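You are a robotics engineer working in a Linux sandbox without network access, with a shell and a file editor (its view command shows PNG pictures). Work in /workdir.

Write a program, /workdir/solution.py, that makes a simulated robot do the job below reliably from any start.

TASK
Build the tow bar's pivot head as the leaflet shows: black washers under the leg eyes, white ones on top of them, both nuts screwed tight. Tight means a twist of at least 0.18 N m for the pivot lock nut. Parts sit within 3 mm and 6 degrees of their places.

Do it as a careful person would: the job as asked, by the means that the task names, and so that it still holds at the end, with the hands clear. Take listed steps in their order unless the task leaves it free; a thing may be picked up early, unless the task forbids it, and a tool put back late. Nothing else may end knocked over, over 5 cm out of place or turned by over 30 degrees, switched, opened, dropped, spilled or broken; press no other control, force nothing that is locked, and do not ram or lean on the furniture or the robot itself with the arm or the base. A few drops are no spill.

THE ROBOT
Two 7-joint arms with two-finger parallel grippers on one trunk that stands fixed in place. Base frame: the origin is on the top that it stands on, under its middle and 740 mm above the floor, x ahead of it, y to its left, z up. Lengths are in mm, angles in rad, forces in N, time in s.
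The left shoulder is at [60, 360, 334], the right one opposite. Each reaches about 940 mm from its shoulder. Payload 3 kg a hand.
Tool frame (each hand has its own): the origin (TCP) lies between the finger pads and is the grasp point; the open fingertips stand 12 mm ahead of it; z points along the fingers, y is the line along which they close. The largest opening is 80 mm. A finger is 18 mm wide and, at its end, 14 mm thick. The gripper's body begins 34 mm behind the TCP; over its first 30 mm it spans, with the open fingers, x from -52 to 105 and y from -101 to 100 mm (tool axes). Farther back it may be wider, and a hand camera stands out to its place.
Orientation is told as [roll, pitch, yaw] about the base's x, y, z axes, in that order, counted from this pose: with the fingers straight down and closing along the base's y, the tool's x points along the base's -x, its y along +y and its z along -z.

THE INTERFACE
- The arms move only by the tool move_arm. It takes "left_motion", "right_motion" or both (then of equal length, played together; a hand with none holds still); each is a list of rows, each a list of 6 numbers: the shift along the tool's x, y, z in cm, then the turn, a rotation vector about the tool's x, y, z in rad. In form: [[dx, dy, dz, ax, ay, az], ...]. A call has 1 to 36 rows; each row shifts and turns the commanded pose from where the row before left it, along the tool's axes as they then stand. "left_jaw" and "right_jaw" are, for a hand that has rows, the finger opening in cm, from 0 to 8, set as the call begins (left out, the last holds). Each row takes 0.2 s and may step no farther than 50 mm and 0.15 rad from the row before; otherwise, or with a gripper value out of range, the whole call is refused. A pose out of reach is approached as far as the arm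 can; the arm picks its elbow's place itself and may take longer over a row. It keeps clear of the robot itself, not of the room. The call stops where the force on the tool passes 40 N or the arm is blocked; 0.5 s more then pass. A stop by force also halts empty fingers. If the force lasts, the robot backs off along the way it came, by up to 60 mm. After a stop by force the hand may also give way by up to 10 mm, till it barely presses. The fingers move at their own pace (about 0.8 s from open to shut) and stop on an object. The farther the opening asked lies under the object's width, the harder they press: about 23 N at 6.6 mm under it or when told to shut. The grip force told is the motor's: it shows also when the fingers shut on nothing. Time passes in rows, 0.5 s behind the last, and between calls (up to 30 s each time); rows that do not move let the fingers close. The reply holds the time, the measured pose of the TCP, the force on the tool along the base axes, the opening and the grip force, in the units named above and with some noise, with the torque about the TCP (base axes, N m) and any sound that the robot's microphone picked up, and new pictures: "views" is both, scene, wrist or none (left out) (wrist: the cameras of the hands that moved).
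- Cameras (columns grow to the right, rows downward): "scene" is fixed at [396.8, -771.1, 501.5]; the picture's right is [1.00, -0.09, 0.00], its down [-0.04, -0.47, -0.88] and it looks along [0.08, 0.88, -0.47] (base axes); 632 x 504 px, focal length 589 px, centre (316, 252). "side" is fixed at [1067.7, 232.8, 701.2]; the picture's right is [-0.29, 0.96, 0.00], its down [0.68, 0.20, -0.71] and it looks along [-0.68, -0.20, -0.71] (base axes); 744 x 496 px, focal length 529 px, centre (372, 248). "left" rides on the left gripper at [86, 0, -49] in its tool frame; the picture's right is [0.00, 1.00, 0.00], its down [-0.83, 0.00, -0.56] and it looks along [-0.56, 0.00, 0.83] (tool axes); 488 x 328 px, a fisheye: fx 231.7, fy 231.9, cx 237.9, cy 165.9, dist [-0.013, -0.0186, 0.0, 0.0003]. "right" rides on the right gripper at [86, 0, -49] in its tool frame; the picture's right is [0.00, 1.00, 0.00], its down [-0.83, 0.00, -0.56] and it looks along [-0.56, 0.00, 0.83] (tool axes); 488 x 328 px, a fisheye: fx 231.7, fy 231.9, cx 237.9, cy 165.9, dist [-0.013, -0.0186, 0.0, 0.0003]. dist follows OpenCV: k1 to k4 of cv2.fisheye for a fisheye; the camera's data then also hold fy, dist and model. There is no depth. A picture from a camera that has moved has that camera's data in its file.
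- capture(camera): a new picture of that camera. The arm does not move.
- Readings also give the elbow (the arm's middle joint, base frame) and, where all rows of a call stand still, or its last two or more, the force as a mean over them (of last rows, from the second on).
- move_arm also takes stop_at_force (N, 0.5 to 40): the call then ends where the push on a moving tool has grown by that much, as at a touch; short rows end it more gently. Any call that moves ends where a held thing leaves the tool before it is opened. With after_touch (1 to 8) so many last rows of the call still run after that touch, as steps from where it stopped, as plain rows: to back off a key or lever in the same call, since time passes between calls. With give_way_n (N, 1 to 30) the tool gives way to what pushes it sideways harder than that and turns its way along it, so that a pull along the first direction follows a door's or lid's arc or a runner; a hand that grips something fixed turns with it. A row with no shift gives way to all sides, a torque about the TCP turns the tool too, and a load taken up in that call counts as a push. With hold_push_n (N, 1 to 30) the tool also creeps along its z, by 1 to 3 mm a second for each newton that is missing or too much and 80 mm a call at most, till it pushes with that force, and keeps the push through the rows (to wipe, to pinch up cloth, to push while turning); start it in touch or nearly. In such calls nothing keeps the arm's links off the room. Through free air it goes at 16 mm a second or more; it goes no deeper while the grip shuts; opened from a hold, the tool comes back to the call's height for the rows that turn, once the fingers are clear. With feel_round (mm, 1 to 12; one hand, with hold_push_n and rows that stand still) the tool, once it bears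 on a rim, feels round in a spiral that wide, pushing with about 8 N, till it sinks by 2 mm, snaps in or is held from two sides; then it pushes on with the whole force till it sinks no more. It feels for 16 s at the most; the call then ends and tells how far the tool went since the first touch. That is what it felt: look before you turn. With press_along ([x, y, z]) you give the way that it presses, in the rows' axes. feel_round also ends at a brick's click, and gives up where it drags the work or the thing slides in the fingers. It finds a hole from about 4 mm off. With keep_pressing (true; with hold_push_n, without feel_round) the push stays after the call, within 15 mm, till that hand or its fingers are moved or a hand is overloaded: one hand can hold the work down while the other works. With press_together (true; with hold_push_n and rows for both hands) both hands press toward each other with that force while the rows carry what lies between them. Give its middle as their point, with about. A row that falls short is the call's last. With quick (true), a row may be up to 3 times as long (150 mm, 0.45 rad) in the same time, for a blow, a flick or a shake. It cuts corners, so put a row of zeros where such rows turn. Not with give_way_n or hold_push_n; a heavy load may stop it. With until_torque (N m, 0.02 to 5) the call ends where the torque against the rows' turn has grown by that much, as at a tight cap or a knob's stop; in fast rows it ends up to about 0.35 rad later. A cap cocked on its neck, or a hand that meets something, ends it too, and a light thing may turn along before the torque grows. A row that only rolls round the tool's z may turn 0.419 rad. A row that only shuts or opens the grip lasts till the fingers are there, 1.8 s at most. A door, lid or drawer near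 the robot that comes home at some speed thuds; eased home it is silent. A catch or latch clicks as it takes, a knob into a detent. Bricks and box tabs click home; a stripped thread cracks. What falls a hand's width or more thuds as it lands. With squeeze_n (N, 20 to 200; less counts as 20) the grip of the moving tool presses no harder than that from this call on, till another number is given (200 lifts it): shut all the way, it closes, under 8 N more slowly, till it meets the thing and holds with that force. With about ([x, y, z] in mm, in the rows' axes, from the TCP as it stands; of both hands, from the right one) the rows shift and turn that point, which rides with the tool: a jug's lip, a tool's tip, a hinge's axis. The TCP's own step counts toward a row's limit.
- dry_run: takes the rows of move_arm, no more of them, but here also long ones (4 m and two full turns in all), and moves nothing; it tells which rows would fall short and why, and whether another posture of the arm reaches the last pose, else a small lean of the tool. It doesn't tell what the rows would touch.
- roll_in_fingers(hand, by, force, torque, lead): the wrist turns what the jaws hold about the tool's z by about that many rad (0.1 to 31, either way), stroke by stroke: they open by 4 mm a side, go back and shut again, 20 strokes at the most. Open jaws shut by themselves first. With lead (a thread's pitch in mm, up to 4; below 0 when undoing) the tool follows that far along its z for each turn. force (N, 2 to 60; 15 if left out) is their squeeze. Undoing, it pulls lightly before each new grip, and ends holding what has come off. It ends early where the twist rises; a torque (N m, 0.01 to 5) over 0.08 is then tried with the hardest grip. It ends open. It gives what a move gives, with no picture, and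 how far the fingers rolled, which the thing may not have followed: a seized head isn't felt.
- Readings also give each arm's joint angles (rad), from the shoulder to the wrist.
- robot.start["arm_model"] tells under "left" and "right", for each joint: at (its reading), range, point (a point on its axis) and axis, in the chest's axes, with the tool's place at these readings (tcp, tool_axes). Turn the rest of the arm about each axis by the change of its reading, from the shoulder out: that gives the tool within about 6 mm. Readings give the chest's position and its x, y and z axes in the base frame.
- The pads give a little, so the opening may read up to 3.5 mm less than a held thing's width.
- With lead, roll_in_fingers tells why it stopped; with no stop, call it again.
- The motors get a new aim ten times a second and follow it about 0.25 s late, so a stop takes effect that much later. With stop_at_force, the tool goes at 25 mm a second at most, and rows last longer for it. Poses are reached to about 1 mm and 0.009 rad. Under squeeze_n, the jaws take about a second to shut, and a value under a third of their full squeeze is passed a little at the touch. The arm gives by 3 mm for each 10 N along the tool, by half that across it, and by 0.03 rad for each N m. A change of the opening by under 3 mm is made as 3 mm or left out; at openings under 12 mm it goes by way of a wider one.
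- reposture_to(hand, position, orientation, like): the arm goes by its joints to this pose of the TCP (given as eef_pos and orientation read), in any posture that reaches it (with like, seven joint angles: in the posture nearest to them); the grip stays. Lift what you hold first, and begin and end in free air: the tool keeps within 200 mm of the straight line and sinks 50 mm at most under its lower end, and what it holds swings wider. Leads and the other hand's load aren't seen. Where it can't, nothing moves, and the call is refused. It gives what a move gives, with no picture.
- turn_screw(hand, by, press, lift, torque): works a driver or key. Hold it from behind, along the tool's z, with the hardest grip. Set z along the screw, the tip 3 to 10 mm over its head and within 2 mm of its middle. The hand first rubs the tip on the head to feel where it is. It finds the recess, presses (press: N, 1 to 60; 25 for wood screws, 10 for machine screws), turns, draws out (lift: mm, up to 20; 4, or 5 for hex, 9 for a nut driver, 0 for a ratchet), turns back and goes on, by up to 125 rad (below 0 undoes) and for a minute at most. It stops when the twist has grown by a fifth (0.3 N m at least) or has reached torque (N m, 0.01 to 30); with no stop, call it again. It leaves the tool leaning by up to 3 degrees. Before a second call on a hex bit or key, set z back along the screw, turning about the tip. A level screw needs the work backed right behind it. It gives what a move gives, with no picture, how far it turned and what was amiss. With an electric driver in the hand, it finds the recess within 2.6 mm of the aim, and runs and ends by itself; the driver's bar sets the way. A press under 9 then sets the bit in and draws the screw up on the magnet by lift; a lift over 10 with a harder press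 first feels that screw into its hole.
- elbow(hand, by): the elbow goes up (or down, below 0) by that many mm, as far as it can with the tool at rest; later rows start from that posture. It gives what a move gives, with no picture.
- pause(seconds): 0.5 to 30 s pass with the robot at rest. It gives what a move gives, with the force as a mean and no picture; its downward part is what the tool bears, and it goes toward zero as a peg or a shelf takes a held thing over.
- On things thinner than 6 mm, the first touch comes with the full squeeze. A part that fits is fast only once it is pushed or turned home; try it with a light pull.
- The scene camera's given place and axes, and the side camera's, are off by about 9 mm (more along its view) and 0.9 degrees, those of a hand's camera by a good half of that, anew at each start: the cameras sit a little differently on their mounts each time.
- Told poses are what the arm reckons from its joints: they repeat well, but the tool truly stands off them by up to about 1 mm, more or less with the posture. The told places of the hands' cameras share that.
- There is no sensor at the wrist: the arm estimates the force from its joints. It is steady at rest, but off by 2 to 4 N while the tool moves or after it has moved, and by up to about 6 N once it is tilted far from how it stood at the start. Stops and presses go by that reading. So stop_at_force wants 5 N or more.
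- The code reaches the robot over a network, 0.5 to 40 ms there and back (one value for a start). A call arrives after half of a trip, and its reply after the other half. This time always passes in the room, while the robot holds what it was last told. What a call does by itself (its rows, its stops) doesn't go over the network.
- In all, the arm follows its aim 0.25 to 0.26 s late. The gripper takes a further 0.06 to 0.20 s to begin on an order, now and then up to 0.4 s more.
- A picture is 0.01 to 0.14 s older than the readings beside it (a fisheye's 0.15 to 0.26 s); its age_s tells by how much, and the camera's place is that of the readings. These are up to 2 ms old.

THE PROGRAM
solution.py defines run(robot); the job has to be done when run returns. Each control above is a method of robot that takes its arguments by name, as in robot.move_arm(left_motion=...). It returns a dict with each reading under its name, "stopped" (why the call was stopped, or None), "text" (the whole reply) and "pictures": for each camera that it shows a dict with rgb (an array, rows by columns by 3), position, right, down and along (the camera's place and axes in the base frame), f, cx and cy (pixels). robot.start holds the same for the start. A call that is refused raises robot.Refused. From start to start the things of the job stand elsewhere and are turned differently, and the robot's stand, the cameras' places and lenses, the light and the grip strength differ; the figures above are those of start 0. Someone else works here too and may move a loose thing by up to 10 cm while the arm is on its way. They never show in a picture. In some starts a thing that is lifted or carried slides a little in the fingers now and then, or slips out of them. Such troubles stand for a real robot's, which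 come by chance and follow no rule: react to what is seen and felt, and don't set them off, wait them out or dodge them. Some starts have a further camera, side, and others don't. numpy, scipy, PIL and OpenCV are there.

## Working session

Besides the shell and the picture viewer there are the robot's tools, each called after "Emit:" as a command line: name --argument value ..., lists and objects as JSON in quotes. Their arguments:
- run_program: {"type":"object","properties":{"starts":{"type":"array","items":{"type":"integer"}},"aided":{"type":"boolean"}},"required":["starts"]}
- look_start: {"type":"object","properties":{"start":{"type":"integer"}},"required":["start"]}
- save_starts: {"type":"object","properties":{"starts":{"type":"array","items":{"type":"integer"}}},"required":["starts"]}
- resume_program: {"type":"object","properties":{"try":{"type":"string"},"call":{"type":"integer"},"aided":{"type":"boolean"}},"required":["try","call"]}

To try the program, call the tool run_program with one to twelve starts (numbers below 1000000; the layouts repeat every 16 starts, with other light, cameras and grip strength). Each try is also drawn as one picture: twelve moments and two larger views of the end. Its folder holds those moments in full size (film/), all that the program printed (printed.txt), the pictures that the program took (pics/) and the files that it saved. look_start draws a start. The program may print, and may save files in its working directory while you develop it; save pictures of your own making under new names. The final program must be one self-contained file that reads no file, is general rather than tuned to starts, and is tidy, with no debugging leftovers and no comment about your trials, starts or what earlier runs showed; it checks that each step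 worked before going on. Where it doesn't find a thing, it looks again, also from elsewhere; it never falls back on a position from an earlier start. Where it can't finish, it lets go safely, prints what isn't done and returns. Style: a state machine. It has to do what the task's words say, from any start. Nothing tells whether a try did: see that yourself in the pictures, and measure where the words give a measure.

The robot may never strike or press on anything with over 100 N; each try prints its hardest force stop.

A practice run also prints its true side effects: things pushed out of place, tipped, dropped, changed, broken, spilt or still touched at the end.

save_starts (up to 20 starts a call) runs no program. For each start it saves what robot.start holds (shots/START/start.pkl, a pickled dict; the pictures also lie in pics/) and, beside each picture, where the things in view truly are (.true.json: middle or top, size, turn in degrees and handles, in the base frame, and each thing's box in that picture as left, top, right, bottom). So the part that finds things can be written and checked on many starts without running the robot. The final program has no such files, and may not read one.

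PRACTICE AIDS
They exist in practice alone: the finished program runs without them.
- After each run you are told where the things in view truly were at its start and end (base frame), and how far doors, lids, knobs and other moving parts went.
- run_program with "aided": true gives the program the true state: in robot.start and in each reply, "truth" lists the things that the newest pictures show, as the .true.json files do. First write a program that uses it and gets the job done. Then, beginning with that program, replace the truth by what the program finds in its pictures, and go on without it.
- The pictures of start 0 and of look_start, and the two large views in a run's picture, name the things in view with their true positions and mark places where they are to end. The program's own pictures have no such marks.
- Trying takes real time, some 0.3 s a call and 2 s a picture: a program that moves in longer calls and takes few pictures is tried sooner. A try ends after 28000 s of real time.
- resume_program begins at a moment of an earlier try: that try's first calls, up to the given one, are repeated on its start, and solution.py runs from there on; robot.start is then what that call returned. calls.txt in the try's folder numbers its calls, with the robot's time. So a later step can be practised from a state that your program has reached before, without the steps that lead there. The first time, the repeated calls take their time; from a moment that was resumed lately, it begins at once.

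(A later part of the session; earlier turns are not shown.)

```bash
cd /workdir; wc -l src/*.py dev/*.py; cat src/a_vision.py
```

```text
  462 src/a_vision.py
  229 src/b_arm.py
  570 src/c_job.py
   11 dev/build.py
   20 dev/data.py
   65 dev/debug.py
   30 dev/e1.py
   29 dev/e2.py
   25 dev/e3.py
   63 dev/e4.py
   32 dev/e5.py
   17 dev/e6.py
   67 dev/fit0.py
   32 dev/g1.py
   39 dev/geo.py
   15 dev/lg.py
   64 dev/mlib.py
   16 dev/mont.py
   10 dev/pv.py
   11 dev/res.py
   66 dev/v0.py
   23 dev/x1.py
    7 dev/x2.py
   66 dev/xlib.py
 1969 total
import copy
from collections import Counter
from dataclasses import dataclass, replace
from enum import Enum, auto
from functools import cached_property
from itertools import product

import cv2
import numpy as np
from scipy.spatial.transform import Rotation

# ---------------------------------------------------------------------------------------------
# Geometry
# ---------------------------------------------------------------------------------------------

UP = np.array([0.0, 0.0, 1.0])


def unit(v):
    return v / (np.linalg.norm(v, axis=-1, keepdims=True) + 1e-12)


def heading(angle):
    return np.array([np.cos(np.radians(angle)), np.sin(np.radians(angle)), 0.0])


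def bearing(v):
    return float(np.degrees(np.arctan2(v[1], v[0])))


def wrap(angle, period=360.0):
    return (angle + period / 2) % period - period / 2


def apart(a, b):
    """Distance in the ground plan."""
    return float(np.hypot(a[0] - b[0], a[1] - b[1]))


def ramp(value, low, high):
    return np.clip((value - low) / (high - low), 0.0, 1.0)


def grid(*axes):
    return np.array(list(product(*axes)), float)


def axes_of(place):
    """Axes of a place [x, y, z, yaw, tilt about x, tilt about y], or of several."""
    place = np.asarray(place)
    tilt = Rotation.from_rotvec(place[..., [4, 5, 5]] * (1, 1, 0), degrees=True)
    return (tilt * Rotation.from_rotvec(place[..., 3:4] * UP, degrees=True)).as_matrix()


def point_of(place, local):
    return place[:3] + np.asarray(local, float) @ axes_of(place).T


def place_from(origin, axes):
    hinge = np.cross(UP, axes[:, 2])
    tilt = unit(hinge) * np.arctan2(np.linalg.norm(hinge), axes[2, 2])
    yaw = bearing(Rotation.from_rotvec(-tilt).apply(axes[:, 0]))
    return np.array([*origin, yaw, *np.degrees(tilt[:2])])


def tilt_of(place):
    return float(np.hypot(place[4], place[5]))


# ---------------------------------------------------------------------------------------------
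# The things of the job
# ---------------------------------------------------------------------------------------------

ALWAYS, FAR, NEAR = 0, 1, -1  # on which side of a thing, seen from the camera, an edge shows


def circle(radius, z, shows=ALWAYS, x=0.0, y=0.0, count=32):
    """Edge points as rows of point, tangent and side. A negative radius makes a hole."""
    angle = 2 * np.pi * (np.arange(count) + 0.5) / count
    return np.array([[x + abs(radius) * c, y + abs(radius) * s, z,
                      -s * np.sign(radius), c * np.sign(radius), 0, shows]
                     for c, s in zip(np.cos(angle), np.sin(angle))])


def lines(corners, z, shows=ALWAYS, count=12):
    """Edge points along corners that are listed with the material on their left."""
    corners = np.array([[x, y, z] for x, y in corners], float)
    return np.array([[*(a + t * (b - a)), *unit(b - a), shows]
                     for a, b in zip(corners, corners[1:])
                     for t in np.linspace(0.08, 0.92, count)])


def rectangle(half, front, back):
    return [(-half, front), (half, front), (half, back), (-half, back), (-half, front)]


@dataclass(eq=False)
class Kind:
    """A kind of thing. Its origin lies on its underside, on the axis of its hole."""
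    name: str
    colour: str
    height: float
    outline: list            # edges at which its colour ends
    radius: float            # of the blob that it makes in a picture
    details: tuple = ()      # further edges
    middle: float = 0.0      # y of the blob
    period: float = 0.0      # turn after which it looks the same; 0 if round
    level: float = 0.0       # height at which it is usually laid out
    width: float = 0.0       # between the pads
    tips: float = 0.0        # height of the fingertips over its underside
    grip: float = 0.0        # y at which it is gripped
    sides: tuple = ()        # the hand's yaws, counted from its own; none if any will do

    @cached_property
    def border(self):
        return np.vstack(self.outline)

    @cached_property
    def edges(self):
        return np.vstack([*self.outline, *self.details])

    @cached_property
    def hull(self):
        """Points that span its body."""
        return np.vstack([self.edges[:, :3] * (1, 1, 0) + z * UP for z in (0, self.height)])

    @cached_property
    def bounds(self):
        return np.array([self.hull.min(axis=0), self.hull.max(axis=0)])

    def leeway(self, shift, rise, turn, tilt=0):
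        return [shift, shift, rise, turn if self.period else 0, tilt, tilt]


LEVELS = (0.0, 4.0, 13.0)  # bench, tray floor, tray rails
BOLT_X, BOLT_TOP, PIN_TOP, BUSHING_TOP = 46.0, 73.0, 32.0, 43.0
SPLAY = 18.0
YOKE_PLATE = [(-32, 68), (-78.1, 22), (-78.1, -32.2), (78.1, -32.2), (78.1, 22), (32, 68)]
THRUST_EDGES = [circle(22.9, 2.8, FAR), circle(22.9, 1.4, NEAR),
                circle(-12.5, 3.1, FAR), circle(-12.4, 1.8, NEAR)]

YOKE = Kind("yoke", "grey", 30, radius=90, middle=45, period=360,
            outline=[lines(YOKE_PLATE, 10.7, FAR), lines(YOKE_PLATE, 0.0, NEAR),
                     lines(rectangle(25.05, 48.6, 164.9), 47.8, FAR)],
            details=(lines(rectangle(20.15, 92.85, 107.15), 51.0, count=8),
                     circle(6.4, BOLT_TOP, x=-BOLT_X, count=24),
                     circle(6.4, BOLT_TOP, x=BOLT_X, count=24)))
BUMPER = Kind("red bumper", "red", 28, radius=15, level=4, width=26, tips=19,
              outline=[circle(12.9, 27.2, FAR), circle(12.8, 0.6, NEAR)],
              details=(circle(-5.45, 27.3, count=20),))
BUSHING = Kind("bushing", "orange", 31, radius=14, level=4, width=24, tips=21,
               outline=[circle(11.8, 30.6, FAR), circle(11.65, 0.4, NEAR)],
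               details=(circle(11.95, 30.2, NEAR), circle(-8.3, 30.35)))
BLACK = Kind("black thrust washer", "dark", 4, THRUST_EDGES, radius=23, level=13, width=46)
WHITE = Kind("white thrust washer", "white", 4, THRUST_EDGES, radius=23, level=13, width=46)
LEG = Kind("leg eye", "grey", 23, radius=23, period=360, level=4, width=25, tips=12, grip=-34,
           outline=[circle(22.5, 22.5, count=40)[np.r_[0:25, 35:40]],
                    circle(-12.95, 22.6, FAR), circle(-12.9, 21.2, NEAR),
                    lines([(-12.3, -22), (-12.3, -91.8), (12.3, -91.8), (12.3, -22)], 22.6)],
           sides=(-90,))
PLATE = Kind("top plate", "green", 8, radius=65, period=180, level=13, width=50, tips=0.5,
             outline=[lines(rectangle(72, -25, 25), 7.7, FAR), lines(rectangle(72, -25, 25), 0.3, NEAR),
                      circle(-8.6, 8, FAR, x=-BOLT_X), circle(-8.6, 8, FAR, x=BOLT_X)],
             sides=(0, 180))
WASHER = Kind("bolt washer", "grey", 3, radius=15, width=30,
              outline=[circle(14.3, 3.0, FAR), circle(14.55, 1.7, NEAR),
                       circle(-8.85, 2.9, FAR), circle(-8.75, 1.85, NEAR)])
NUT = Kind("lock nut", "blue", 16, radius=11, level=4, width=24, tips=5,
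           outline=[circle(11.1, 15.15), circle(-8.25, 15.7, FAR), circle(-8.2, 14.8, NEAR)],
           sides=tuple(range(30, 390, 60)))


# ---------------------------------------------------------------------------------------------
# Seeing
# ---------------------------------------------------------------------------------------------

FINGER_ROW = 235                          # the fingers stand in a hand's picture below this row
BENCH_TINT = np.array([1.21, 1.0, 0.77])  # the bench top's colour under white light


def sample(image, pixels, method=cv2.INTER_LINEAR):
    pixels = np.asarray(pixels, np.float32)
    flat = pixels.reshape(-1, *pixels.shape[-2:])
    values = cv2.remap(image, flat[..., 0], flat[..., 1], method)
    return values.reshape(pixels.shape[:-1] + image.shape[2:])


class Picture:
    """A picture of a hand camera, with the camera's mount error taken out of its place."""

    def __init__(self, data, mount, bench):
        u, _, vt = np.linalg.svd(np.array([data["right"], data["down"], data["along"]]).T)
        self.told = np.array(data["position"], float), u @ vt
        self.focal = np.array([data["f"], data["fy"]])
        self.centre = np.array([data["cx"], data["cy"]])
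        self.bend = np.append(data["dist"][::-1], 1.0)
        self.rgb = cv2.GaussianBlur(data["rgb"].astype(np.float32), (0, 0), 0.6)
        self.bench = bench
        self.n = data.get("n")  #D
        self.clear = np.zeros(self.rgb.shape[:2], np.uint8)  # what lens and fingers leave free
        cv2.circle(self.clear, self.centre.astype(int), 228, 1, -1)
        self.clear[:4] = self.clear[FINGER_ROW:] = 0
        self.set_mount(mount)

    def set_mount(self, mount):
        position, axes = self.told
        self.p = position + axes @ mount[:3]
        self.R = axes @ Rotation.from_rotvec(mount[3:], degrees=True).as_matrix()

    def with_mount(self, mount):
        other = copy.copy(self)
        other.set_mount(mount)
        return other

    @cached_property
    def colours(self):
        """For each colour name, how well each pixel fits it, from 0 to 1."""
        red, green, blue = np.moveaxis(np.log((self.rgb + 3) / (self.bench + 3) * BENCH_TINT), 2, 0)
        r, b = red - green, blue - green
        cool = ramp(b - r, -0.38, -0.18)
        maps = {"red": ramp(r, 0.65, 0.95) * ramp(b - r, -1.9, -1.6) * ramp(red, -0.9, -0.5),
                "green": ramp(-r, 0.06, 0.18) * ramp(-b, 0.0, 0.1),
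                "blue": ramp(b - r, 0.02, 0.25)}
        near_red = cv2.dilate(maps["red"] * ramp(b, -0.5, -0.3), np.ones((7, 7), np.uint8))
        maps["orange"] = ramp(r, 0.23, 0.35) * ramp(b, -0.35, -0.5) * (1 - near_red)
        maps["grey"] = cool * (1 - maps["green"]) * ramp(b - r, 0.4, 0.2)
        maps["dark"] = maps["grey"] * ramp(green, 0.3, -0.05)
        maps["white"] = maps["grey"] * ramp(green, 0.0, 0.3)
        maps["ground"] = (1 - cool) * ramp(r, 0.38, 0.28)
        smooth = cv2.GaussianBlur(green, (0, 0), 1.0)
        rough = ramp(np.hypot(*np.gradient(smooth)), 0.025, 0.08)
        maps["clutter"] = np.maximum(rough, 1 - maps["ground"])
        return {name: image.astype(np.float32) for name, image in maps.items()}

    def project(self, points):
        q = (points - self.p) @ self.R
        off = np.hypot(q[..., 0], q[..., 1]) + 1e-9
        angle = np.arctan2(off, q[..., 2])
        scale = angle * np.polyval(self.bend, angle ** 2) / off
        return q[..., :2] * scale[..., None] * self.focal + self.centre

    def shows(self, pixels):
        row, column = (np.clip(pixels[..., 1 - k], 0, self.clear.shape[k] - 1).round().astype(int)
                       for k in (0, 1))
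        return self.clear[row, column] > 0

    def without(self, points):
        """The same picture, less what lies behind the body that these points span."""
        other = copy.copy(self)
        other.clear = self.clear.copy()
        hull = cv2.convexHull(self.project(points).round().astype(np.int32))
        cv2.fillConvexPoly(other.clear, hull, 0)
        cv2.polylines(other.clear, [hull], True, 0, 7)
        return other

    def in_hand(self, origin, axes):
        """The same picture in the hand's frame, with the room between the fingers counted in."""
        other = copy.copy(self)
        other.p, other.R = (self.p - origin) @ axes, axes.T @ self.R
        other.clear = np.zeros_like(self.clear)
        other.clear[4:-4, 20:-20] = 1
        return other

    def plan(self, colour, z, step):
        """A colour as it would lie on the level z: the points, the colour and what is in view."""
        span = np.arange(-1.2, 1.2, step / (self.p[2] - z)) * (self.p[2] - z)
        x, y = np.meshgrid(self.p[0] + span, self.p[1] + span)
        points = np.stack([x, y, np.full_like(x, z)], axis=-1)
        pixels = self.project(points)
        return points, sample(self.colours[colour], pixels), self.shows(pixels)

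    def edges_near(self, points, tangents, reach):
        """The strongest edge within reach pixels across each point: pixels, normals, found."""
        pixels = self.project(points)
        along = unit(self.project(points + 0.05 * tangents) - pixels)
        normal = along[:, ::-1] * (1, -1)
        offsets = np.arange(-reach - 1, reach + 1.01, 0.25)
        line = pixels[:, None] + offsets[:, None] * normal[:, None]
        profile = sum(sample(self.rgb, line + k * along[:, None], cv2.INTER_CUBIC)
                      for k in (-1, 0, 1)) / 3
        slope = np.linalg.norm(profile[:, 4:] - profile[:, :-4], axis=2)
        before, here, after, offsets = slope[:, :-2], slope[:, 1:-1], slope[:, 2:], offsets[3:-3]
        strength = here * ((here > before) & (here >= after)) * np.exp(-(offsets / reach) ** 2 / 2)
        best = np.arange(len(points)), strength.argmax(axis=1)
        curve = np.minimum(before[best] - 2 * here[best] + after[best], -1e-6)
        offset = offsets[best[1]] + 0.125 * (before[best] - after[best]) / curve
        return pixels + offset[:, None] * normal, normal, strength[best] > 0.045 * self.bench[1]


def set_out(edges, place, picture):
    """Edges of a thing at one place or at several: points, tangents, outward normals, shown."""
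    axes = np.swapaxes(axes_of(place), -1, -2)
    points = edges[:, :3] @ axes + place[..., None, :3]
    outward = np.cross(edges[:, 3:6], UP) @ axes
    shown = ((picture.p - points) * outward).sum(axis=-1) * edges[:, 6] <= 0
    return points, edges[:, 3:6] @ axes, outward, shown


def contrast(picture, kind, places, margin=1.5):
    """For each place, how much more of the kind's colour lies inside its outline than outside."""
    points, _, outward, shown = set_out(kind.border, np.atleast_2d(places), picture)
    inside, outside = (picture.project(points + k * margin * outward) for k in (-1, 1))
    colour = picture.colours[kind.colour]
    gain = (sample(colour, inside) - sample(colour, outside)) * picture.shows(outside)
    return (gain * shown).sum(axis=1) / shown.sum(axis=1)


def adjust(scene, guess, spread, reaches, start=None):
    """Fits values so that the edges of scene(values) fall on those in the pictures.

    scene gives (picture, edges, place) triples; spread is each value's leeway about guess, 0 to
    hold it. Returns the values and the share of the edge points that fit.
    """
    guess, spread = np.array(guess, float), np.array(spread, float)
    values = np.array(guess if start is None else start, float)
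    free = np.flatnonzero(spread)
    stiffness = spread[free] ** -2
    for reach in reaches:
        matches, total = [], 0
        for picture, edges, place in scene(values):
            points, tangents, _, shown = set_out(edges, place, picture)
            pixels, normals, found = picture.edges_near(points, tangents, reach)
            shown &= picture.shows(pixels)
            total += shown.sum()
            matches.append([a[shown & found] for a in (edges[:, :3], pixels, normals)])

        def misses(trial):
            return np.concatenate([
                ((picture.project(point_of(place, local)) - pixels) * normals).sum(axis=1)
                for (picture, _, place), (local, pixels, normals) in zip(scene(trial), matches)])

        miss = misses(values)
        slopes = np.stack([(misses(values + 1e-3 * e) - miss) / 1e-3
                           for e in np.eye(len(values))[free]], axis=1)
        step = np.zeros(len(free))
        for _ in range(6):
            weighted = slopes.T / (1 + ((miss + slopes @ step) / (reach / 4)) ** 2)
            step = -np.linalg.solve(weighted @ slopes + np.diag(stiffness),
                                    weighted @ miss + stiffness * (values - guess)[free])
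        values[free] += step
    return values, float((np.abs(miss + slopes @ step) < 0.75).sum() / max(total, 20))


def fit(pictures, kind, place, spread, reaches=(4, 3, 2, 1.5)):
    return adjust(lambda at: [(p, kind.edges, at) for p in pictures], place, spread, reaches)


def blobs(picture, kind, level, count):
    """Middles of the patches that have about the kind's colour and size, the clearest first."""
    step = max(1.25, kind.radius / 15)
    points, colour, shown = picture.plan(kind.colour, level + kind.height, step)
    ground = picture.plan("ground", level + kind.height, step)[1]
    span = np.arange(-round(1.5 * kind.radius / step), round(1.5 * kind.radius / step) + 1) * step
    off = np.hypot(*np.meshgrid(span, span)) / kind.radius
    disc, band = (off < 1).astype(np.float32), ((off > 1.15) & (off < 1.5)).astype(np.float32)
    other = np.maximum(ground, 0.4 * (1 - colour))
    score = (cv2.filter2D(colour * shown, -1, disc / disc.sum())
             * cv2.filter2D(other * shown, -1, band / band.sum()) ** 2)
    peaks = (score >= cv2.dilate(score, np.ones(disc.shape, np.uint8)[::2, ::2])) & (score > 0.02)
    return points[peaks][np.argsort(-score[peaks])[:count]] - kind.height * UP


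def best_of(picture, kind, places, margin):
    return places[contrast(picture, kind, places, margin).argmax()]


def settle(picture, kind, middle):
    """The place of a thing that lies flat about a blob's middle, and how well it matches."""
    span = np.linspace(-1, 1, 9) * min(0.8 * kind.radius, 28)
    yaws = np.arange(0, kind.period, 7.5) if kind.period else [0]
    places = grid(middle[0] + span, middle[1] + span, [middle[2]], yaws, [0], [0])
    places[:, :3] -= kind.middle * axes_of(places)[:, :, 1]
    step = span[1] - span[0]
    place = best_of(picture, kind, places, max(1.5, 0.8 * step))
    for scale in (0.5, 0.25):
        span = np.arange(-2, 3) * scale
        moves = grid(span * step, span * step, [0], span * 6 if kind.period else [0], [0], [0])
        place = best_of(picture, kind, place + moves, max(1.2, scale * step))
    place, share = fit([picture], kind, place, [3, 3, 6, 3 if kind.period else 0, 0, 0])
    return place, share, float(contrast(picture, kind, place)[0])


def crossing(pictures, points):
    """The point nearest to the lines of sight from each camera through its point."""
    across = [np.eye(3) - np.outer(d, d) for d in (unit(q - p.p) for p, q in zip(pictures, points))]
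    return np.linalg.solve(sum(across) + 1e-4 * np.eye(3),
                           sum(a @ p.p for a, p in zip(across, pictures)) + 1e-4 * points[0])


def match(pictures, kind, place):
    return float(np.mean([contrast(picture, kind, place)[0] for picture in pictures]))


def fit_flat(pictures, kind, place):
    """The place of a thing that lies flat, from where the first picture alone has put it."""
    sight = place[:3] + kind.height * UP - pictures[0].p
    fits = []
    for level in (place[2], *LEVELS):
        guess = np.append(place[:3] + sight * (level - place[2]) / sight[2], place[3:])
        fits.append(fit(pictures, kind, guess, kind.leeway(4, 6, 4), (5, 3, 2, 1.5)))
    return max(fits, key=lambda result: result[1] + match(pictures, kind, result[0]))


def fit_leaning(pictures, kind, centre):
    """The place of a ring that leans, from a rough centre, and the share of edges that fit."""
    tilts = [tilt * heading(way)[:2] for tilt in (15, 28, 41) for way in range(0, 360, 20)]
    span = np.arange(-4, 5, 2)
    places = np.array([[*(centre + shift), 0, *tilt]
                       for tilt in tilts for shift in grid(span, span, 1.5 * span[1:-1])])
    places[:, :3] -= kind.height * axes_of(places)[:, :, 2]
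    score = sum(contrast(picture, kind, places, 2.0) for picture in pictures).reshape(len(tilts), -1)
    best = places.reshape(len(tilts), -1, 6)[np.arange(len(tilts)), score.argmax(axis=1)]
    fits = [fit(pictures, kind, place, [3, 3, 3, 0, 8, 8])
            for place in best[np.argsort(-score.max(axis=1))[:6]]]
    return max(fits, key=lambda result: result[1] + match(pictures, kind, result[0]))


def bench_colour(shots):
    """The usual colour of the warm, pale surface that fills the middle of these pictures."""
    rgb = np.vstack([shot["rgb"][10:150:4, 100:380:4].reshape(-1, 3) for shot in shots]) + 1.0
    r, b = np.log(rgb[:, [0, 2]] / rgb[:, 1:2]).T
    return np.median(rgb[(r > 0.06) & (r < 0.42) & (b < -0.12) & (b > -0.62)], axis=0)


def seen(pictures, colour, points):
    """A colour at points, one layer for each picture; nan where it does not show them."""
    layers = []
    for picture in pictures:
        pixels = picture.project(points)
        layers.append(np.where(picture.shows(pixels), sample(picture.colours[colour], pixels), np.nan))
    return np.array(layers)


def clutter(pictures, patches):
    """How far each patch of points is from bare ground, by the picture that shows it barest."""
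    return np.nan_to_num(seen(pictures, "clutter", patches), nan=1.0).mean(axis=-1).min(axis=0)


def flats_of_nut(pictures, place):
    """The direction of a nut's flats, from the metal that its corners add around the blue ring."""
    angles = np.arange(0, 360, 5)
    rim = np.array([place[:3] + r * heading(a) + 13 * UP for a in angles for r in (12.3, 13.0)])
    metal = np.nansum(1 - seen(pictures, "ground", rim), axis=0)
    sixfold = np.sum(metal * np.exp(6j * np.radians(np.repeat(angles, 2))))
    return float(np.degrees(np.angle(sixfold))) / 6 + 30


def find_leaflet(pictures, yoke):
    """The foot of the sheet that stands behind the yoke: a point, its way back, its half width."""
    along, best = np.arange(-400.0, 401.0, 10.0), (12, None)
    for angle in yoke[3] + np.arange(-45, 46, 2):
        back, side = heading(angle + 90), heading(angle)
        feet = (yoke[:3] + np.arange(100.0, 450.0, 4.0)[:, None, None] * back
                + along[:, None] * side)
        border = seen(pictures, "white", feet + 6 * back) * seen(pictures, "ground", feet - 6 * back)
        border = np.nan_to_num(border).max(axis=0)
        row = border.sum(axis=1).argmax()
        if border[row].sum() > best[0]:
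            ends = np.percentile(along[border[row] > 0.3], [2, 98])
            middle = feet[row].mean(axis=0) + ends.mean() * side
            best = border[row].sum(), (middle, back, max(np.ptp(ends), 420) / 2)
    return best[1]
```

```bash
cd /workdir; cat src/b_arm.py
```

```text
# ---------------------------------------------------------------------------------------------
# Moving
# ---------------------------------------------------------------------------------------------

FINGERS_DOWN = np.diag([-1.0, 1.0, -1.0])
TIP = 12.5                           # the fingertips' lead on the TCP
LENS = np.array([-86.0, 0.0, 49.0])  # the camera, in the hand's frame
SHOULDER, OTHER_SHOULDER, MAST = (60, 360), (60, -360), (0, 0)
REACH = 790.0
STILL = [0.0] * 6
PARKED = (0.45, -0.2, -2.02, 1.7, 0.0, 1.4, 0.0)  # joints of the idle arm, turned off the bench


@dataclass(frozen=True)
class Pose:
    """A pose of the hand, whose x points away from its camera. A lean below 0 lifts the camera."""
    p: np.ndarray
    yaw: float
    lean: float = 0.0

    @cached_property
    def axes(self):
        return Rotation.from_euler("ZY", [self.yaw, -self.lean], degrees=True).as_matrix()

    def moved(self, shift):
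        return replace(self, p=self.p + shift)

    def at(self, z):
        return self.moved((z - self.p[2]) * UP)

    def back(self, distance):
        return self.moved(distance * self.axes[:, 2])


def between(path, step, turn):
    """Poses along a path, after its first one, no more than step and turn apart."""
    for a, b in zip(path, path[1:]):
        shift, yaw, lean = b.p - a.p, b.yaw - a.yaw, b.lean - a.lean
        count = int(np.ceil(max(np.linalg.norm(shift) / step, np.hypot(yaw, lean) / turn)))
        for t in np.arange(1, count + 1) / max(count, 1):
            yield Pose(a.p + t * shift, a.yaw + t * yaw, a.lean + t * lean)


def view(target, yaw, height, angle):
    """The pose whose camera stands height above the target and sees it angle off the vertical."""
    camera = target + height * (UP - np.tan(np.radians(angle)) * heading(yaw))
    return Pose(camera - Pose(camera, yaw).axes @ LENS, yaw)


def easy_yaw(point):
    """The yaw in the middle of the wrist's range when the hand is over this point."""
    return bearing(point[:2] - SHOULDER) - 45


def wound(pose):
    """The same pose, its yaw counted as the wrist has to turn to it."""
    middle = easy_yaw(pose.p)
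    return replace(pose, yaw=middle + wrap(pose.yaw - middle))


def within_reach(pose):
    return apart(pose.p, SHOULDER) < REACH and abs(pose.yaw - easy_yaw(pose.p)) < 152


class Arm:
    """The left arm, which does all the work."""

    def __init__(self, robot):
        self.robot, self.reply = robot, robot.start
        self.take_stock()

    @property
    def p(self):
        return np.array(self.reply["left_eef_pos"], float)

    @property
    def axes(self):
        return Rotation.from_euler("xyz", self.reply["left_orientation"]).as_matrix()

    @property
    def width(self):
        return self.reply["left_gripper_width"]

    @property
    def shot(self):
        return self.reply["pictures"]["left"]

    def take_stock(self):
        """Counts further rows from where the hand is, as the robot does after a stop."""
        yaw = bearing(self.axes[:, 1]) - 90
        lean = float(np.degrees(np.arcsin(-self.axes[:, 2] @ heading(yaw))))
        self.pose, self.aimed_axes = wound(Pose(self.p, yaw, lean)), self.axes

    def take_place(self):
        """Counts further rows from the measured position, which takes out what it is off by."""
        self.pose = replace(self.pose, p=self.p)

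    def rows(self, path, step, turn):
        rows, p, tool = [], self.pose.p, self.aimed_axes @ FINGERS_DOWN
        for pose in between([self.pose, *path], step, turn):
            then = pose.axes @ FINGERS_DOWN
            turning = Rotation.from_matrix(tool.T @ then).as_rotvec()
            rows.append(np.append((pose.p - p) @ tool / 10, turning).tolist())
            p, tool = pose.p, then
        return rows

    def can_go(self, path):
        rows = self.rows(path, 250, 45)
        return not rows or "fall short" not in self.robot.dry_run(left_motion=rows)["text"]

    def play(self, rows, look=False, **controls):
        """Sends rows in as many calls as it takes; tells whether they all ran."""
        while rows:
            part, rows = rows[:36], rows[36:]
            views = "wrist" if look and not rows else "none"
            self.reply = self.robot.move_arm(left_motion=part, views=views, **controls)
            if self.reply["stopped"]:
                return False
        return True

    def move(self, *path, step=40, turn=7.5, look=False, **controls):
        """Goes along the path and tells whether it got to the end."""
        rows = self.rows(path, step, turn)
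        if rows:
            self.pose, self.aimed_axes = path[-1], path[-1].axes
        ran = self.play(rows + [STILL] * (1 + look), look, **controls)
        twist = Rotation.from_matrix(self.axes.T @ self.aimed_axes).magnitude()
        arrived = ran and twist < 0.04 and np.linalg.norm(self.p - self.pose.p) < 5
        if not ran and "stop_at_force" in controls and twist < 0.02:
            self.take_place()
        elif not arrived:
            if ran: note("SHORT", self.p - self.pose.p, twist, controls)  #D
            self.take_stock()
        return arrived

    def home_in(self, pose):
        """Goes to a pose close by, in as many goes as it takes to get right onto it."""
        for _ in range(4):
            self.take_place()
            if not self.move(pose, step=8):
                return False
            if apart(self.p, pose.p) < 0.35 and abs(self.p[2] - pose.p[2]) < 0.7:
                break
        return True

    def lower(self, distance, along=UP, step=1.5):
        """Goes down gently, by that distance or till it touches; tells whether it touched."""
        self.move(self.pose.moved(-distance * along), step=step, stop_at_force=6)
        return bool(self.reply["stopped"])

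    def set_jaws(self, opening):
        if not self.play([STILL] * 4, left_jaw=opening / 10):
            self.take_stock()

    def feel_for_hole(self, radius):
        down = -UP @ self.aimed_axes @ FINGERS_DOWN
        self.play([STILL] * 3, hold_push_n=8, feel_round=radius, press_along=down.tolist())
        self.take_stock()

    def roll(self, angle, lead=0.0, turn=22):
        """Turns clockwise about the TCP, sinking by the lead for each turn."""
        end = replace(self.pose.moved(-lead * angle / 360 * UP), yaw=self.pose.yaw - angle)
        return self.move(end, turn=turn)

    def twist(self):
        """The torque against turning clockwise, as a mean of several readings."""
        readings = []
        for _ in range(4):
            self.play([STILL])
            readings.append(self.reply["left_torque"][2])
        return float(np.mean(readings))

    def park_other(self):
        model = self.robot.start["arm_model"]["right"]
        p, tool = np.array(model["tcp"], float), np.array(model["tool_axes"]).T
        for joint in reversed(range(7)):
            turn = Rotation.from_rotvec(np.array(model["axis"][joint])
                                        * (PARKED[joint] - model["at"][joint])).as_matrix()
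            p, tool = model["point"][joint] + turn @ (p - model["point"][joint]), turn @ tool
        self.reply = self.robot.reposture_to(
            hand="right", position=(p + self.robot.start["chest position"]).tolist(),
            orientation=Rotation.from_matrix(tool @ FINGERS_DOWN).as_euler("xyz").tolist(),
            like=list(PARKED))


# ---------------------------------------------------------------------------------------------
# Keeping clear
# ---------------------------------------------------------------------------------------------

HAND_BOXES = [[(-32, -101, 34), (32, 101, 120)],    # body
              [(0, -30, 45), (52, 30, 120)],        # box on its front
              [(-105, -22, 34), (0, 22, 90)],       # camera
              [(-62, -62, 120), (62, 62, 300)]]     # wrist


def hand_boxes(opening):
    """The hand as boxes in its own frame, each given by two corners."""
    half = opening / 2
    finger = np.array([[(-9, half, -TIP), (9, half + 14, 5)], [(-11, half, 5), (11, half + 28, 34)]])
    return np.vstack([HAND_BOXES, finger, np.sort(finger * (1, -1, 1), axis=1)])


def spaced(low, high, step=10):
    return np.linspace(low, high, int(np.ceil((high - low) / step)) + 1)


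def column(middle, radius, low, high):
    return np.vstack([circle(radius, z, x=middle[0], y=middle[1])[:, :3] for z in spaced(low, high, 20)])


def leaflet_points(foot, back, half):
    across, up = np.cross(back, UP), 0.45 * back + 0.89 * UP
    return foot + grid(spaced(-half, half, 20), spaced(0, 320, 20)) @ [across, up]


ROBOT_POINTS = np.vstack([column(MAST, 60, 0, 140), column(MAST, 25, 140, 400),
                          column(OTHER_SHOULDER, 75, 0, 400)])
YOKE_POINTS = np.vstack([grid(spaced(-25, 25), spaced(49, 165), [51]),
                         grid(spaced(-78, 78), spaced(-32, 22), [12]),
                         column((-BOLT_X, 0), 8, 33, BOLT_TOP), column((BOLT_X, 0), 8, 33, BOLT_TOP)])


def clearance(pose, boxes, points):
    """The least distance between boxes that ride with the hand and points of the room."""
    local = (points - pose.p) @ pose.axes
    gaps = np.maximum(np.maximum(boxes[:, :1] - local, local - boxes[:, 1:]), 0)
    return float(np.sqrt((gaps ** 2).sum(axis=-1).min()))
```

```bash
cd /workdir; sed -n 1,300p src/c_job.py
```

```text
# ---------------------------------------------------------------------------------------------
# The job
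# ---------------------------------------------------------------------------------------------

@dataclass(frozen=True)
class Step:
    """A part to be put on the yoke, in the yoke's frame."""
    kind: Kind
    x: float          # of its hole
    seat: float       # height of its underside once it is in place
    entry: float      # height of the pin, bolt or bushing that it has to fit over
    home: float       # once its underside is lower than this, it is well on
    yaw: float = 0.0


def pair(kind, seat, entry, home, splay=0.0):
    return [Step(kind, side * BOLT_X, seat, entry, home, side * splay) for side in (1, -1)]


STEPS = [Step(BUMPER, 0, 12, PIN_TOP, 14),
         *pair(BUSHING, 12, BOLT_TOP, 14.5),
         *pair(BLACK, 12, BUSHING_TOP, 36),
         *pair(LEG, 16, BUSHING_TOP, 21, SPLAY),
         *pair(WHITE, 39, BUSHING_TOP, 41.3),
         Step(PLATE, 0, 43, BOLT_TOP, 46),
         *pair(WASHER, 51, BOLT_TOP, 56),
         *pair(NUT, 54, BOLT_TOP, 68.5)]

# Camera places (x, y) and the hand's yaw that together cover the bench in front of the robot.
SCAN = [(525, 295, -45), (290, 130, -45), (120, -75, -45), (225, -190, -45), (420, 0, -45),
        (600, 200, -45), (330, -90, -135), (390, -305, -225), (580, -115, -225), (740, 85, -225),
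        (415, 5, -215)]
SCAN_ROUNDS = [(280, 0, 0), (215, 0, 0), (240, 50, 40), (190, -40, -50)]  # height and shift

THREAD_LEAD = 2.0
TIGHT = 0.18
WRIST_SWING = 130
LOWEST_TCP = BOLT_TOP - 31.5  # any lower, and the gripper's body would meet a bolt


class State(Enum):
    PREPARE = auto()
    SURVEY = auto()
    CALIBRATE = auto()
    CHOOSE = auto()
    INSPECT = auto()
    GRASP = auto()
    CARRY = auto()
    INSERT = auto()
    SCREW = auto()
    TIGHTEN = auto()
    RELEASE = auto()
    VERIFY = auto()
    SET_DOWN = auto()
    RECOVER = auto()
    FINISH = auto()
    GIVE_UP = auto()


class Stuck(Exception):
    """The job cannot go on."""


class Job:
    """One method for each state; each returns the state that follows."""

    def __init__(self, robot):
        self.robot, self.arm = robot, Arm(robot)
        self.mount, self.bench = np.zeros(6), None
        self.yoke, self.fixtures = None, ROBOT_POINTS
        self.done, self.tries = 0, Counter()
        self.scan, self.leads = [], {}    # the last survey and the places where parts may lie
        self.emptied = []                 # places that parts were taken from since then
        self.part, self.close_ups = None, []
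        self.held = None                  # the part's place in the hand
        self.trouble = ""

    def run(self):
        state = State.PREPARE
        while state:
            state = hook(self, state)  #D
            try:
                state = getattr(self, state.name.lower())()
            except (Stuck, self.robot.Refused) as trouble:
                self.trouble = str(trouble)
                state = None if state is State.GIVE_UP else State.GIVE_UP

    # ----- what the states share -----

    @property
    def step(self):
        return STEPS[self.done]

    @property
    def kind(self):
        return self.step.kind

    def attempt(self, what, limit):
        """Counts an attempt within the present step and tells how many came before it."""
        self.tries[what] += 1
        if self.tries[what] > limit:
            raise Stuck(f"could not {what}")
        return self.tries[what] - 1

    def seat_of(self, step):
        return np.array([*point_of(self.yoke, (step.x, 0, step.seat)), self.yoke[3] + step.yaw, 0, 0])

    def bodies_on_yoke(self):
        return [point_of(self.seat_of(step), step.kind.hull) for step in STEPS[:self.done]]

    def obstacles(self):
        if self.yoke is None:
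            return self.fixtures
        return np.vstack([self.fixtures, point_of(self.yoke, YOKE_POINTS),
                          *(body[len(body) // 2::3] for body in self.bodies_on_yoke())])

    def picture(self):
        return Picture(self.arm.shot, self.mount, self.bench)

    def way_to(self, goal, opening, then=()):
        """A path to the goal that clears the room and that the arm can follow, or None."""
        if not all(map(within_reach, (goal, *then))):
            return None
        here, room, boxes = self.arm.pose, self.obstacles(), hand_boxes(opening)
        if min(clearance(pose, boxes, room) for pose in (goal, *then)) < 3:
            return None
        lowest = 65
        if self.held is not None:
            load = point_of(self.held, self.kind.hull)
            boxes = np.vstack([boxes, [[load.min(axis=0), load.max(axis=0)]]])
            lowest = max(lowest, 50 - load[:, 2].min())
        heights = sorted({max(here.p[2], goal.p[2], z) for z in (lowest, lowest + 45, 200)})
        ways = [[here.at(z), goal.at(z)] for z in heights]
        if self.yoke is not None:
            hub, middle = point_of(self.yoke, (0, 0, heights[-1])), easy_yaw(self.yoke)
            turn = [Pose(hub, np.clip(end.yaw, middle - 145, middle + 145), end.lean) for end in (here, goal)]
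            ways.append([here.at(hub[2]), *turn, goal.at(hub[2])])
        for way in ways:
            if (all(clearance(pose, boxes, room) > 7 for pose in between(way, 15, 8))
                    and self.arm.can_go([*way, goal, *then])):
                return [*way, goal]
        return None

    def travel(self, goal, opening=None, then=(), look=True):
        """Goes to the goal, if there is a way, and takes a picture there."""
        self.arm.take_place()
        way = self.way_to(goal, opening or self.arm.width, then)
        jaws = {"left_jaw": opening / 10} if opening else {}
        return bool(way) and self.arm.move(*way, look=look, step=40 if self.held is None else 25, **jaws)

    def look_at(self, target, height, angles, yaw=None, unlike=None):
        """A picture of the target at the first of the angles that the hand can take up."""
        yaw = self.arm.pose.yaw if yaw is None else yaw
        for angle, turn in product(angles, (0, -30, 30, -60, 60, -90, 90, -135, 135, 180)):
            pose = wound(view(target, yaw + turn, height, angle))
            sight = unit(pose.p + pose.axes @ LENS - target)
            if unlike and sight @ unit(unlike.p - target) > np.cos(np.radians(18)):
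                continue
            if self.travel(pose):
                return self.picture()
        return None

    def leads_in(self, pictures, count=4):
        """Places, with a score, where these pictures may show a part of the kind that is due."""
        leads = []
        for picture in pictures:
            for body in self.bodies_on_yoke():
                picture = picture.without(body)
            for middle in blobs(picture, self.kind, self.kind.level, count):
                place, share, gain = settle(picture, self.kind, middle)
                if share * gain > 0.03:
                    leads.append((share * gain, place))
        return leads

    def drop_leads(self, place):
        self.leads[self.kind] = [lead for lead in self.leads.get(self.kind, []) if apart(lead[1], place) > 22]

    def holds(self):
        return -5 < self.arm.width - self.kind.width < 3

    def see_in_hand(self, picture, leeway):
        """Finds the part between the fingers; tells the share of its edges that fit."""
        inside = picture.in_hand(self.arm.p, self.arm.axes)
        spread = np.array(self.kind.leeway(1, 0.5, 1, 2)) * leeway
        place, share = fit([inside], self.kind, self.held, spread, (2 * leeway + 1, 2.5, 2, 1.5))
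        note("  in hand", place, "moved", place - self.held, share, match([inside], self.kind, place), pic=True)  #D
        return place, share

    def hand_over_seat(self, height):
        """The hand's poses that hold the part level over its seat, its underside at that height."""
        origin = point_of(self.yoke, (self.step.x, 0, height))
        if self.kind.period:
            yaws = self.step.yaw - self.held[3] + np.arange(0, 360, self.kind.period)
        else:
            yaws = (180 if self.step.x > 0 else 0) + np.array([0, -15, 15, -30, 30, 180])
        poses = [Pose(origin, self.yoke[3] + yaw, self.held[5]) for yaw in yaws]
        poses = [wound(pose.moved(-pose.axes @ self.held[:3])) for pose in poses]
        return [pose for pose in poses if within_reach(pose)]

    def load(self):
        return self.arm.p + point_of(self.held, self.kind.hull) @ self.arm.axes.T

    def underside(self):
        return self.arm.p[2] + self.arm.axes[2] @ self.held[:3]

    # ----- finding the yoke -----

    def prepare(self):
        self.arm.park_other()
        self.arm.set_jaws(60)
        return State.SURVEY

    def survey(self):
        height, *shift = SCAN_ROUNDS[(self.attempt("find the next part", 5) + bool(self.scan)) % 4]
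        shots = []
        for x, y, yaw in SCAN:
            if self.travel(view(np.array([x + shift[0], y + shift[1], 0.0]), yaw, height, 0)):
                shots.append(self.arm.shot)
            else: note("no survey from", x, y)  #D
        if not shots:
            raise Stuck("could not look over the bench")
        if self.bench is None:
            self.bench = bench_colour(shots)
        self.scan = [Picture(shot, self.mount, self.bench) for shot in shots]
        self.leads, self.emptied = {}, []
        return State.CALIBRATE if self.yoke is None else State.CHOOSE

    def calibrate(self):
        """Measures the yoke's place and the camera's mount together, from three sides."""
        found = [(*settle(picture, YOKE, middle), picture)
                 for picture in self.scan for middle in blobs(picture, YOKE, 0, 1)]
        rough = max(found, key=lambda result: result[1] * result[2], default=None)
        if rough is None or rough[1] * rough[2] < 0.15:
            return State.SURVEY
        self.yoke = rough[0] * (1, 1, 0, 1, 0, 0)
        self.note_leaflet()
        target = point_of(self.yoke, (0, 40, 30))
        sides = [[self.look_at(target, height, [angle], self.yoke[3] + turn) for height, angle in views]
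                 for turn, views in ((-180, ((200, 22), (135, 30))), (-90, ((200, 38), (140, 28))),
                                     (0, ((200, 22), (135, 30))))]
        high, low = ([picture for picture in row if picture] for row in zip(*sides))
        high += [p for p in self.scan if apart(p.p, target) < 260 and p.shows(p.project(target))]

        def scene(pictures):
            return lambda values: [(p.with_mount(values[6:]), YOKE.edges, values[:6]) for p in pictures]

        guess, spread = np.append(self.yoke, self.mount), [10, 10, 0, 3, 0, 0, 6, 6, 6, 0.6, 0.6, 0.6]
        values = adjust(scene(high), guess, spread, (14, 14, 14, 10, 8, 6))[0]
        values, share = adjust(scene(high + low), guess, spread, (8, 6, 4, 3, 2, 1.5, 1.5), values)
        note("calibrated", self.yoke[[0, 1, 3]], values, share, len(high), len(low), self.bench)  #D
        if share < 0.6:
            self.yoke = None
            return State.SURVEY
        self.yoke, self.mount = values[:6], values[6:]
        self.scan = [picture.with_mount(self.mount) for picture in self.scan + high[:3]]
        self.note_leaflet()
        return State.CHOOSE

    def note_leaflet(self):
        leaflet = find_leaflet(self.scan, self.yoke)
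        note("leaflet", *(leaflet or ()))  #D
        if leaflet:
            self.fixtures = np.vstack([ROBOT_POINTS, leaflet_points(*leaflet)])

    # ----- fetching a part -----

    def choose(self):
        if self.done == len(STEPS):
            return State.FINISH
        if self.kind not in self.leads:
            self.leads[self.kind] = self.leads_in(self.scan)
            for place in self.emptied:
                self.drop_leads(place)
        if not self.leads[self.kind]:
            return State.SURVEY
        note(self.kind.name, [(round(s, 2), *p[:2].round().astype(int).tolist()) for s, p in sorted(self.leads[self.kind], key=lambda l: -l[0])[:4]])  #D
        self.part = max(self.leads[self.kind], key=lambda lead: lead[0])[1]
        self.tries["look again"] = 0
        return State.INSPECT

    def inspect(self):
        """Measures the part from two sides, and makes sure that it is what it seemed."""
        self.attempt(f"make out a {self.kind.name}", 40)
        kind, middle = self.kind, self.kind.bounds.mean(axis=0)
        yaw = self.arm.pose.yaw + 90 * self.tries["look again"]
        self.tries["look again"] += 1
        first = self.look_at(point_of(self.part, middle), 160, (22, 32, 42), yaw)
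        if not first:
            self.drop_leads(self.part)
            return State.CHOOSE
        near = [m for m in blobs(first, kind, self.part[2], 12) if apart(m, self.part) < 25]
        place, share, gain = max((settle(first, kind, m) for m in [self.part[:3], *near]),
                                 key=lambda result: result[1] * result[2])
        second = gain > 0.12 and self.look_at(point_of(place, middle), 115, (42, 20, 46), unlike=first)
        if not second:
            note("  nothing there", share, gain, pic=True)  #D
            self.leads[kind] += self.leads_in([first])
            self.drop_leads(self.part)
```

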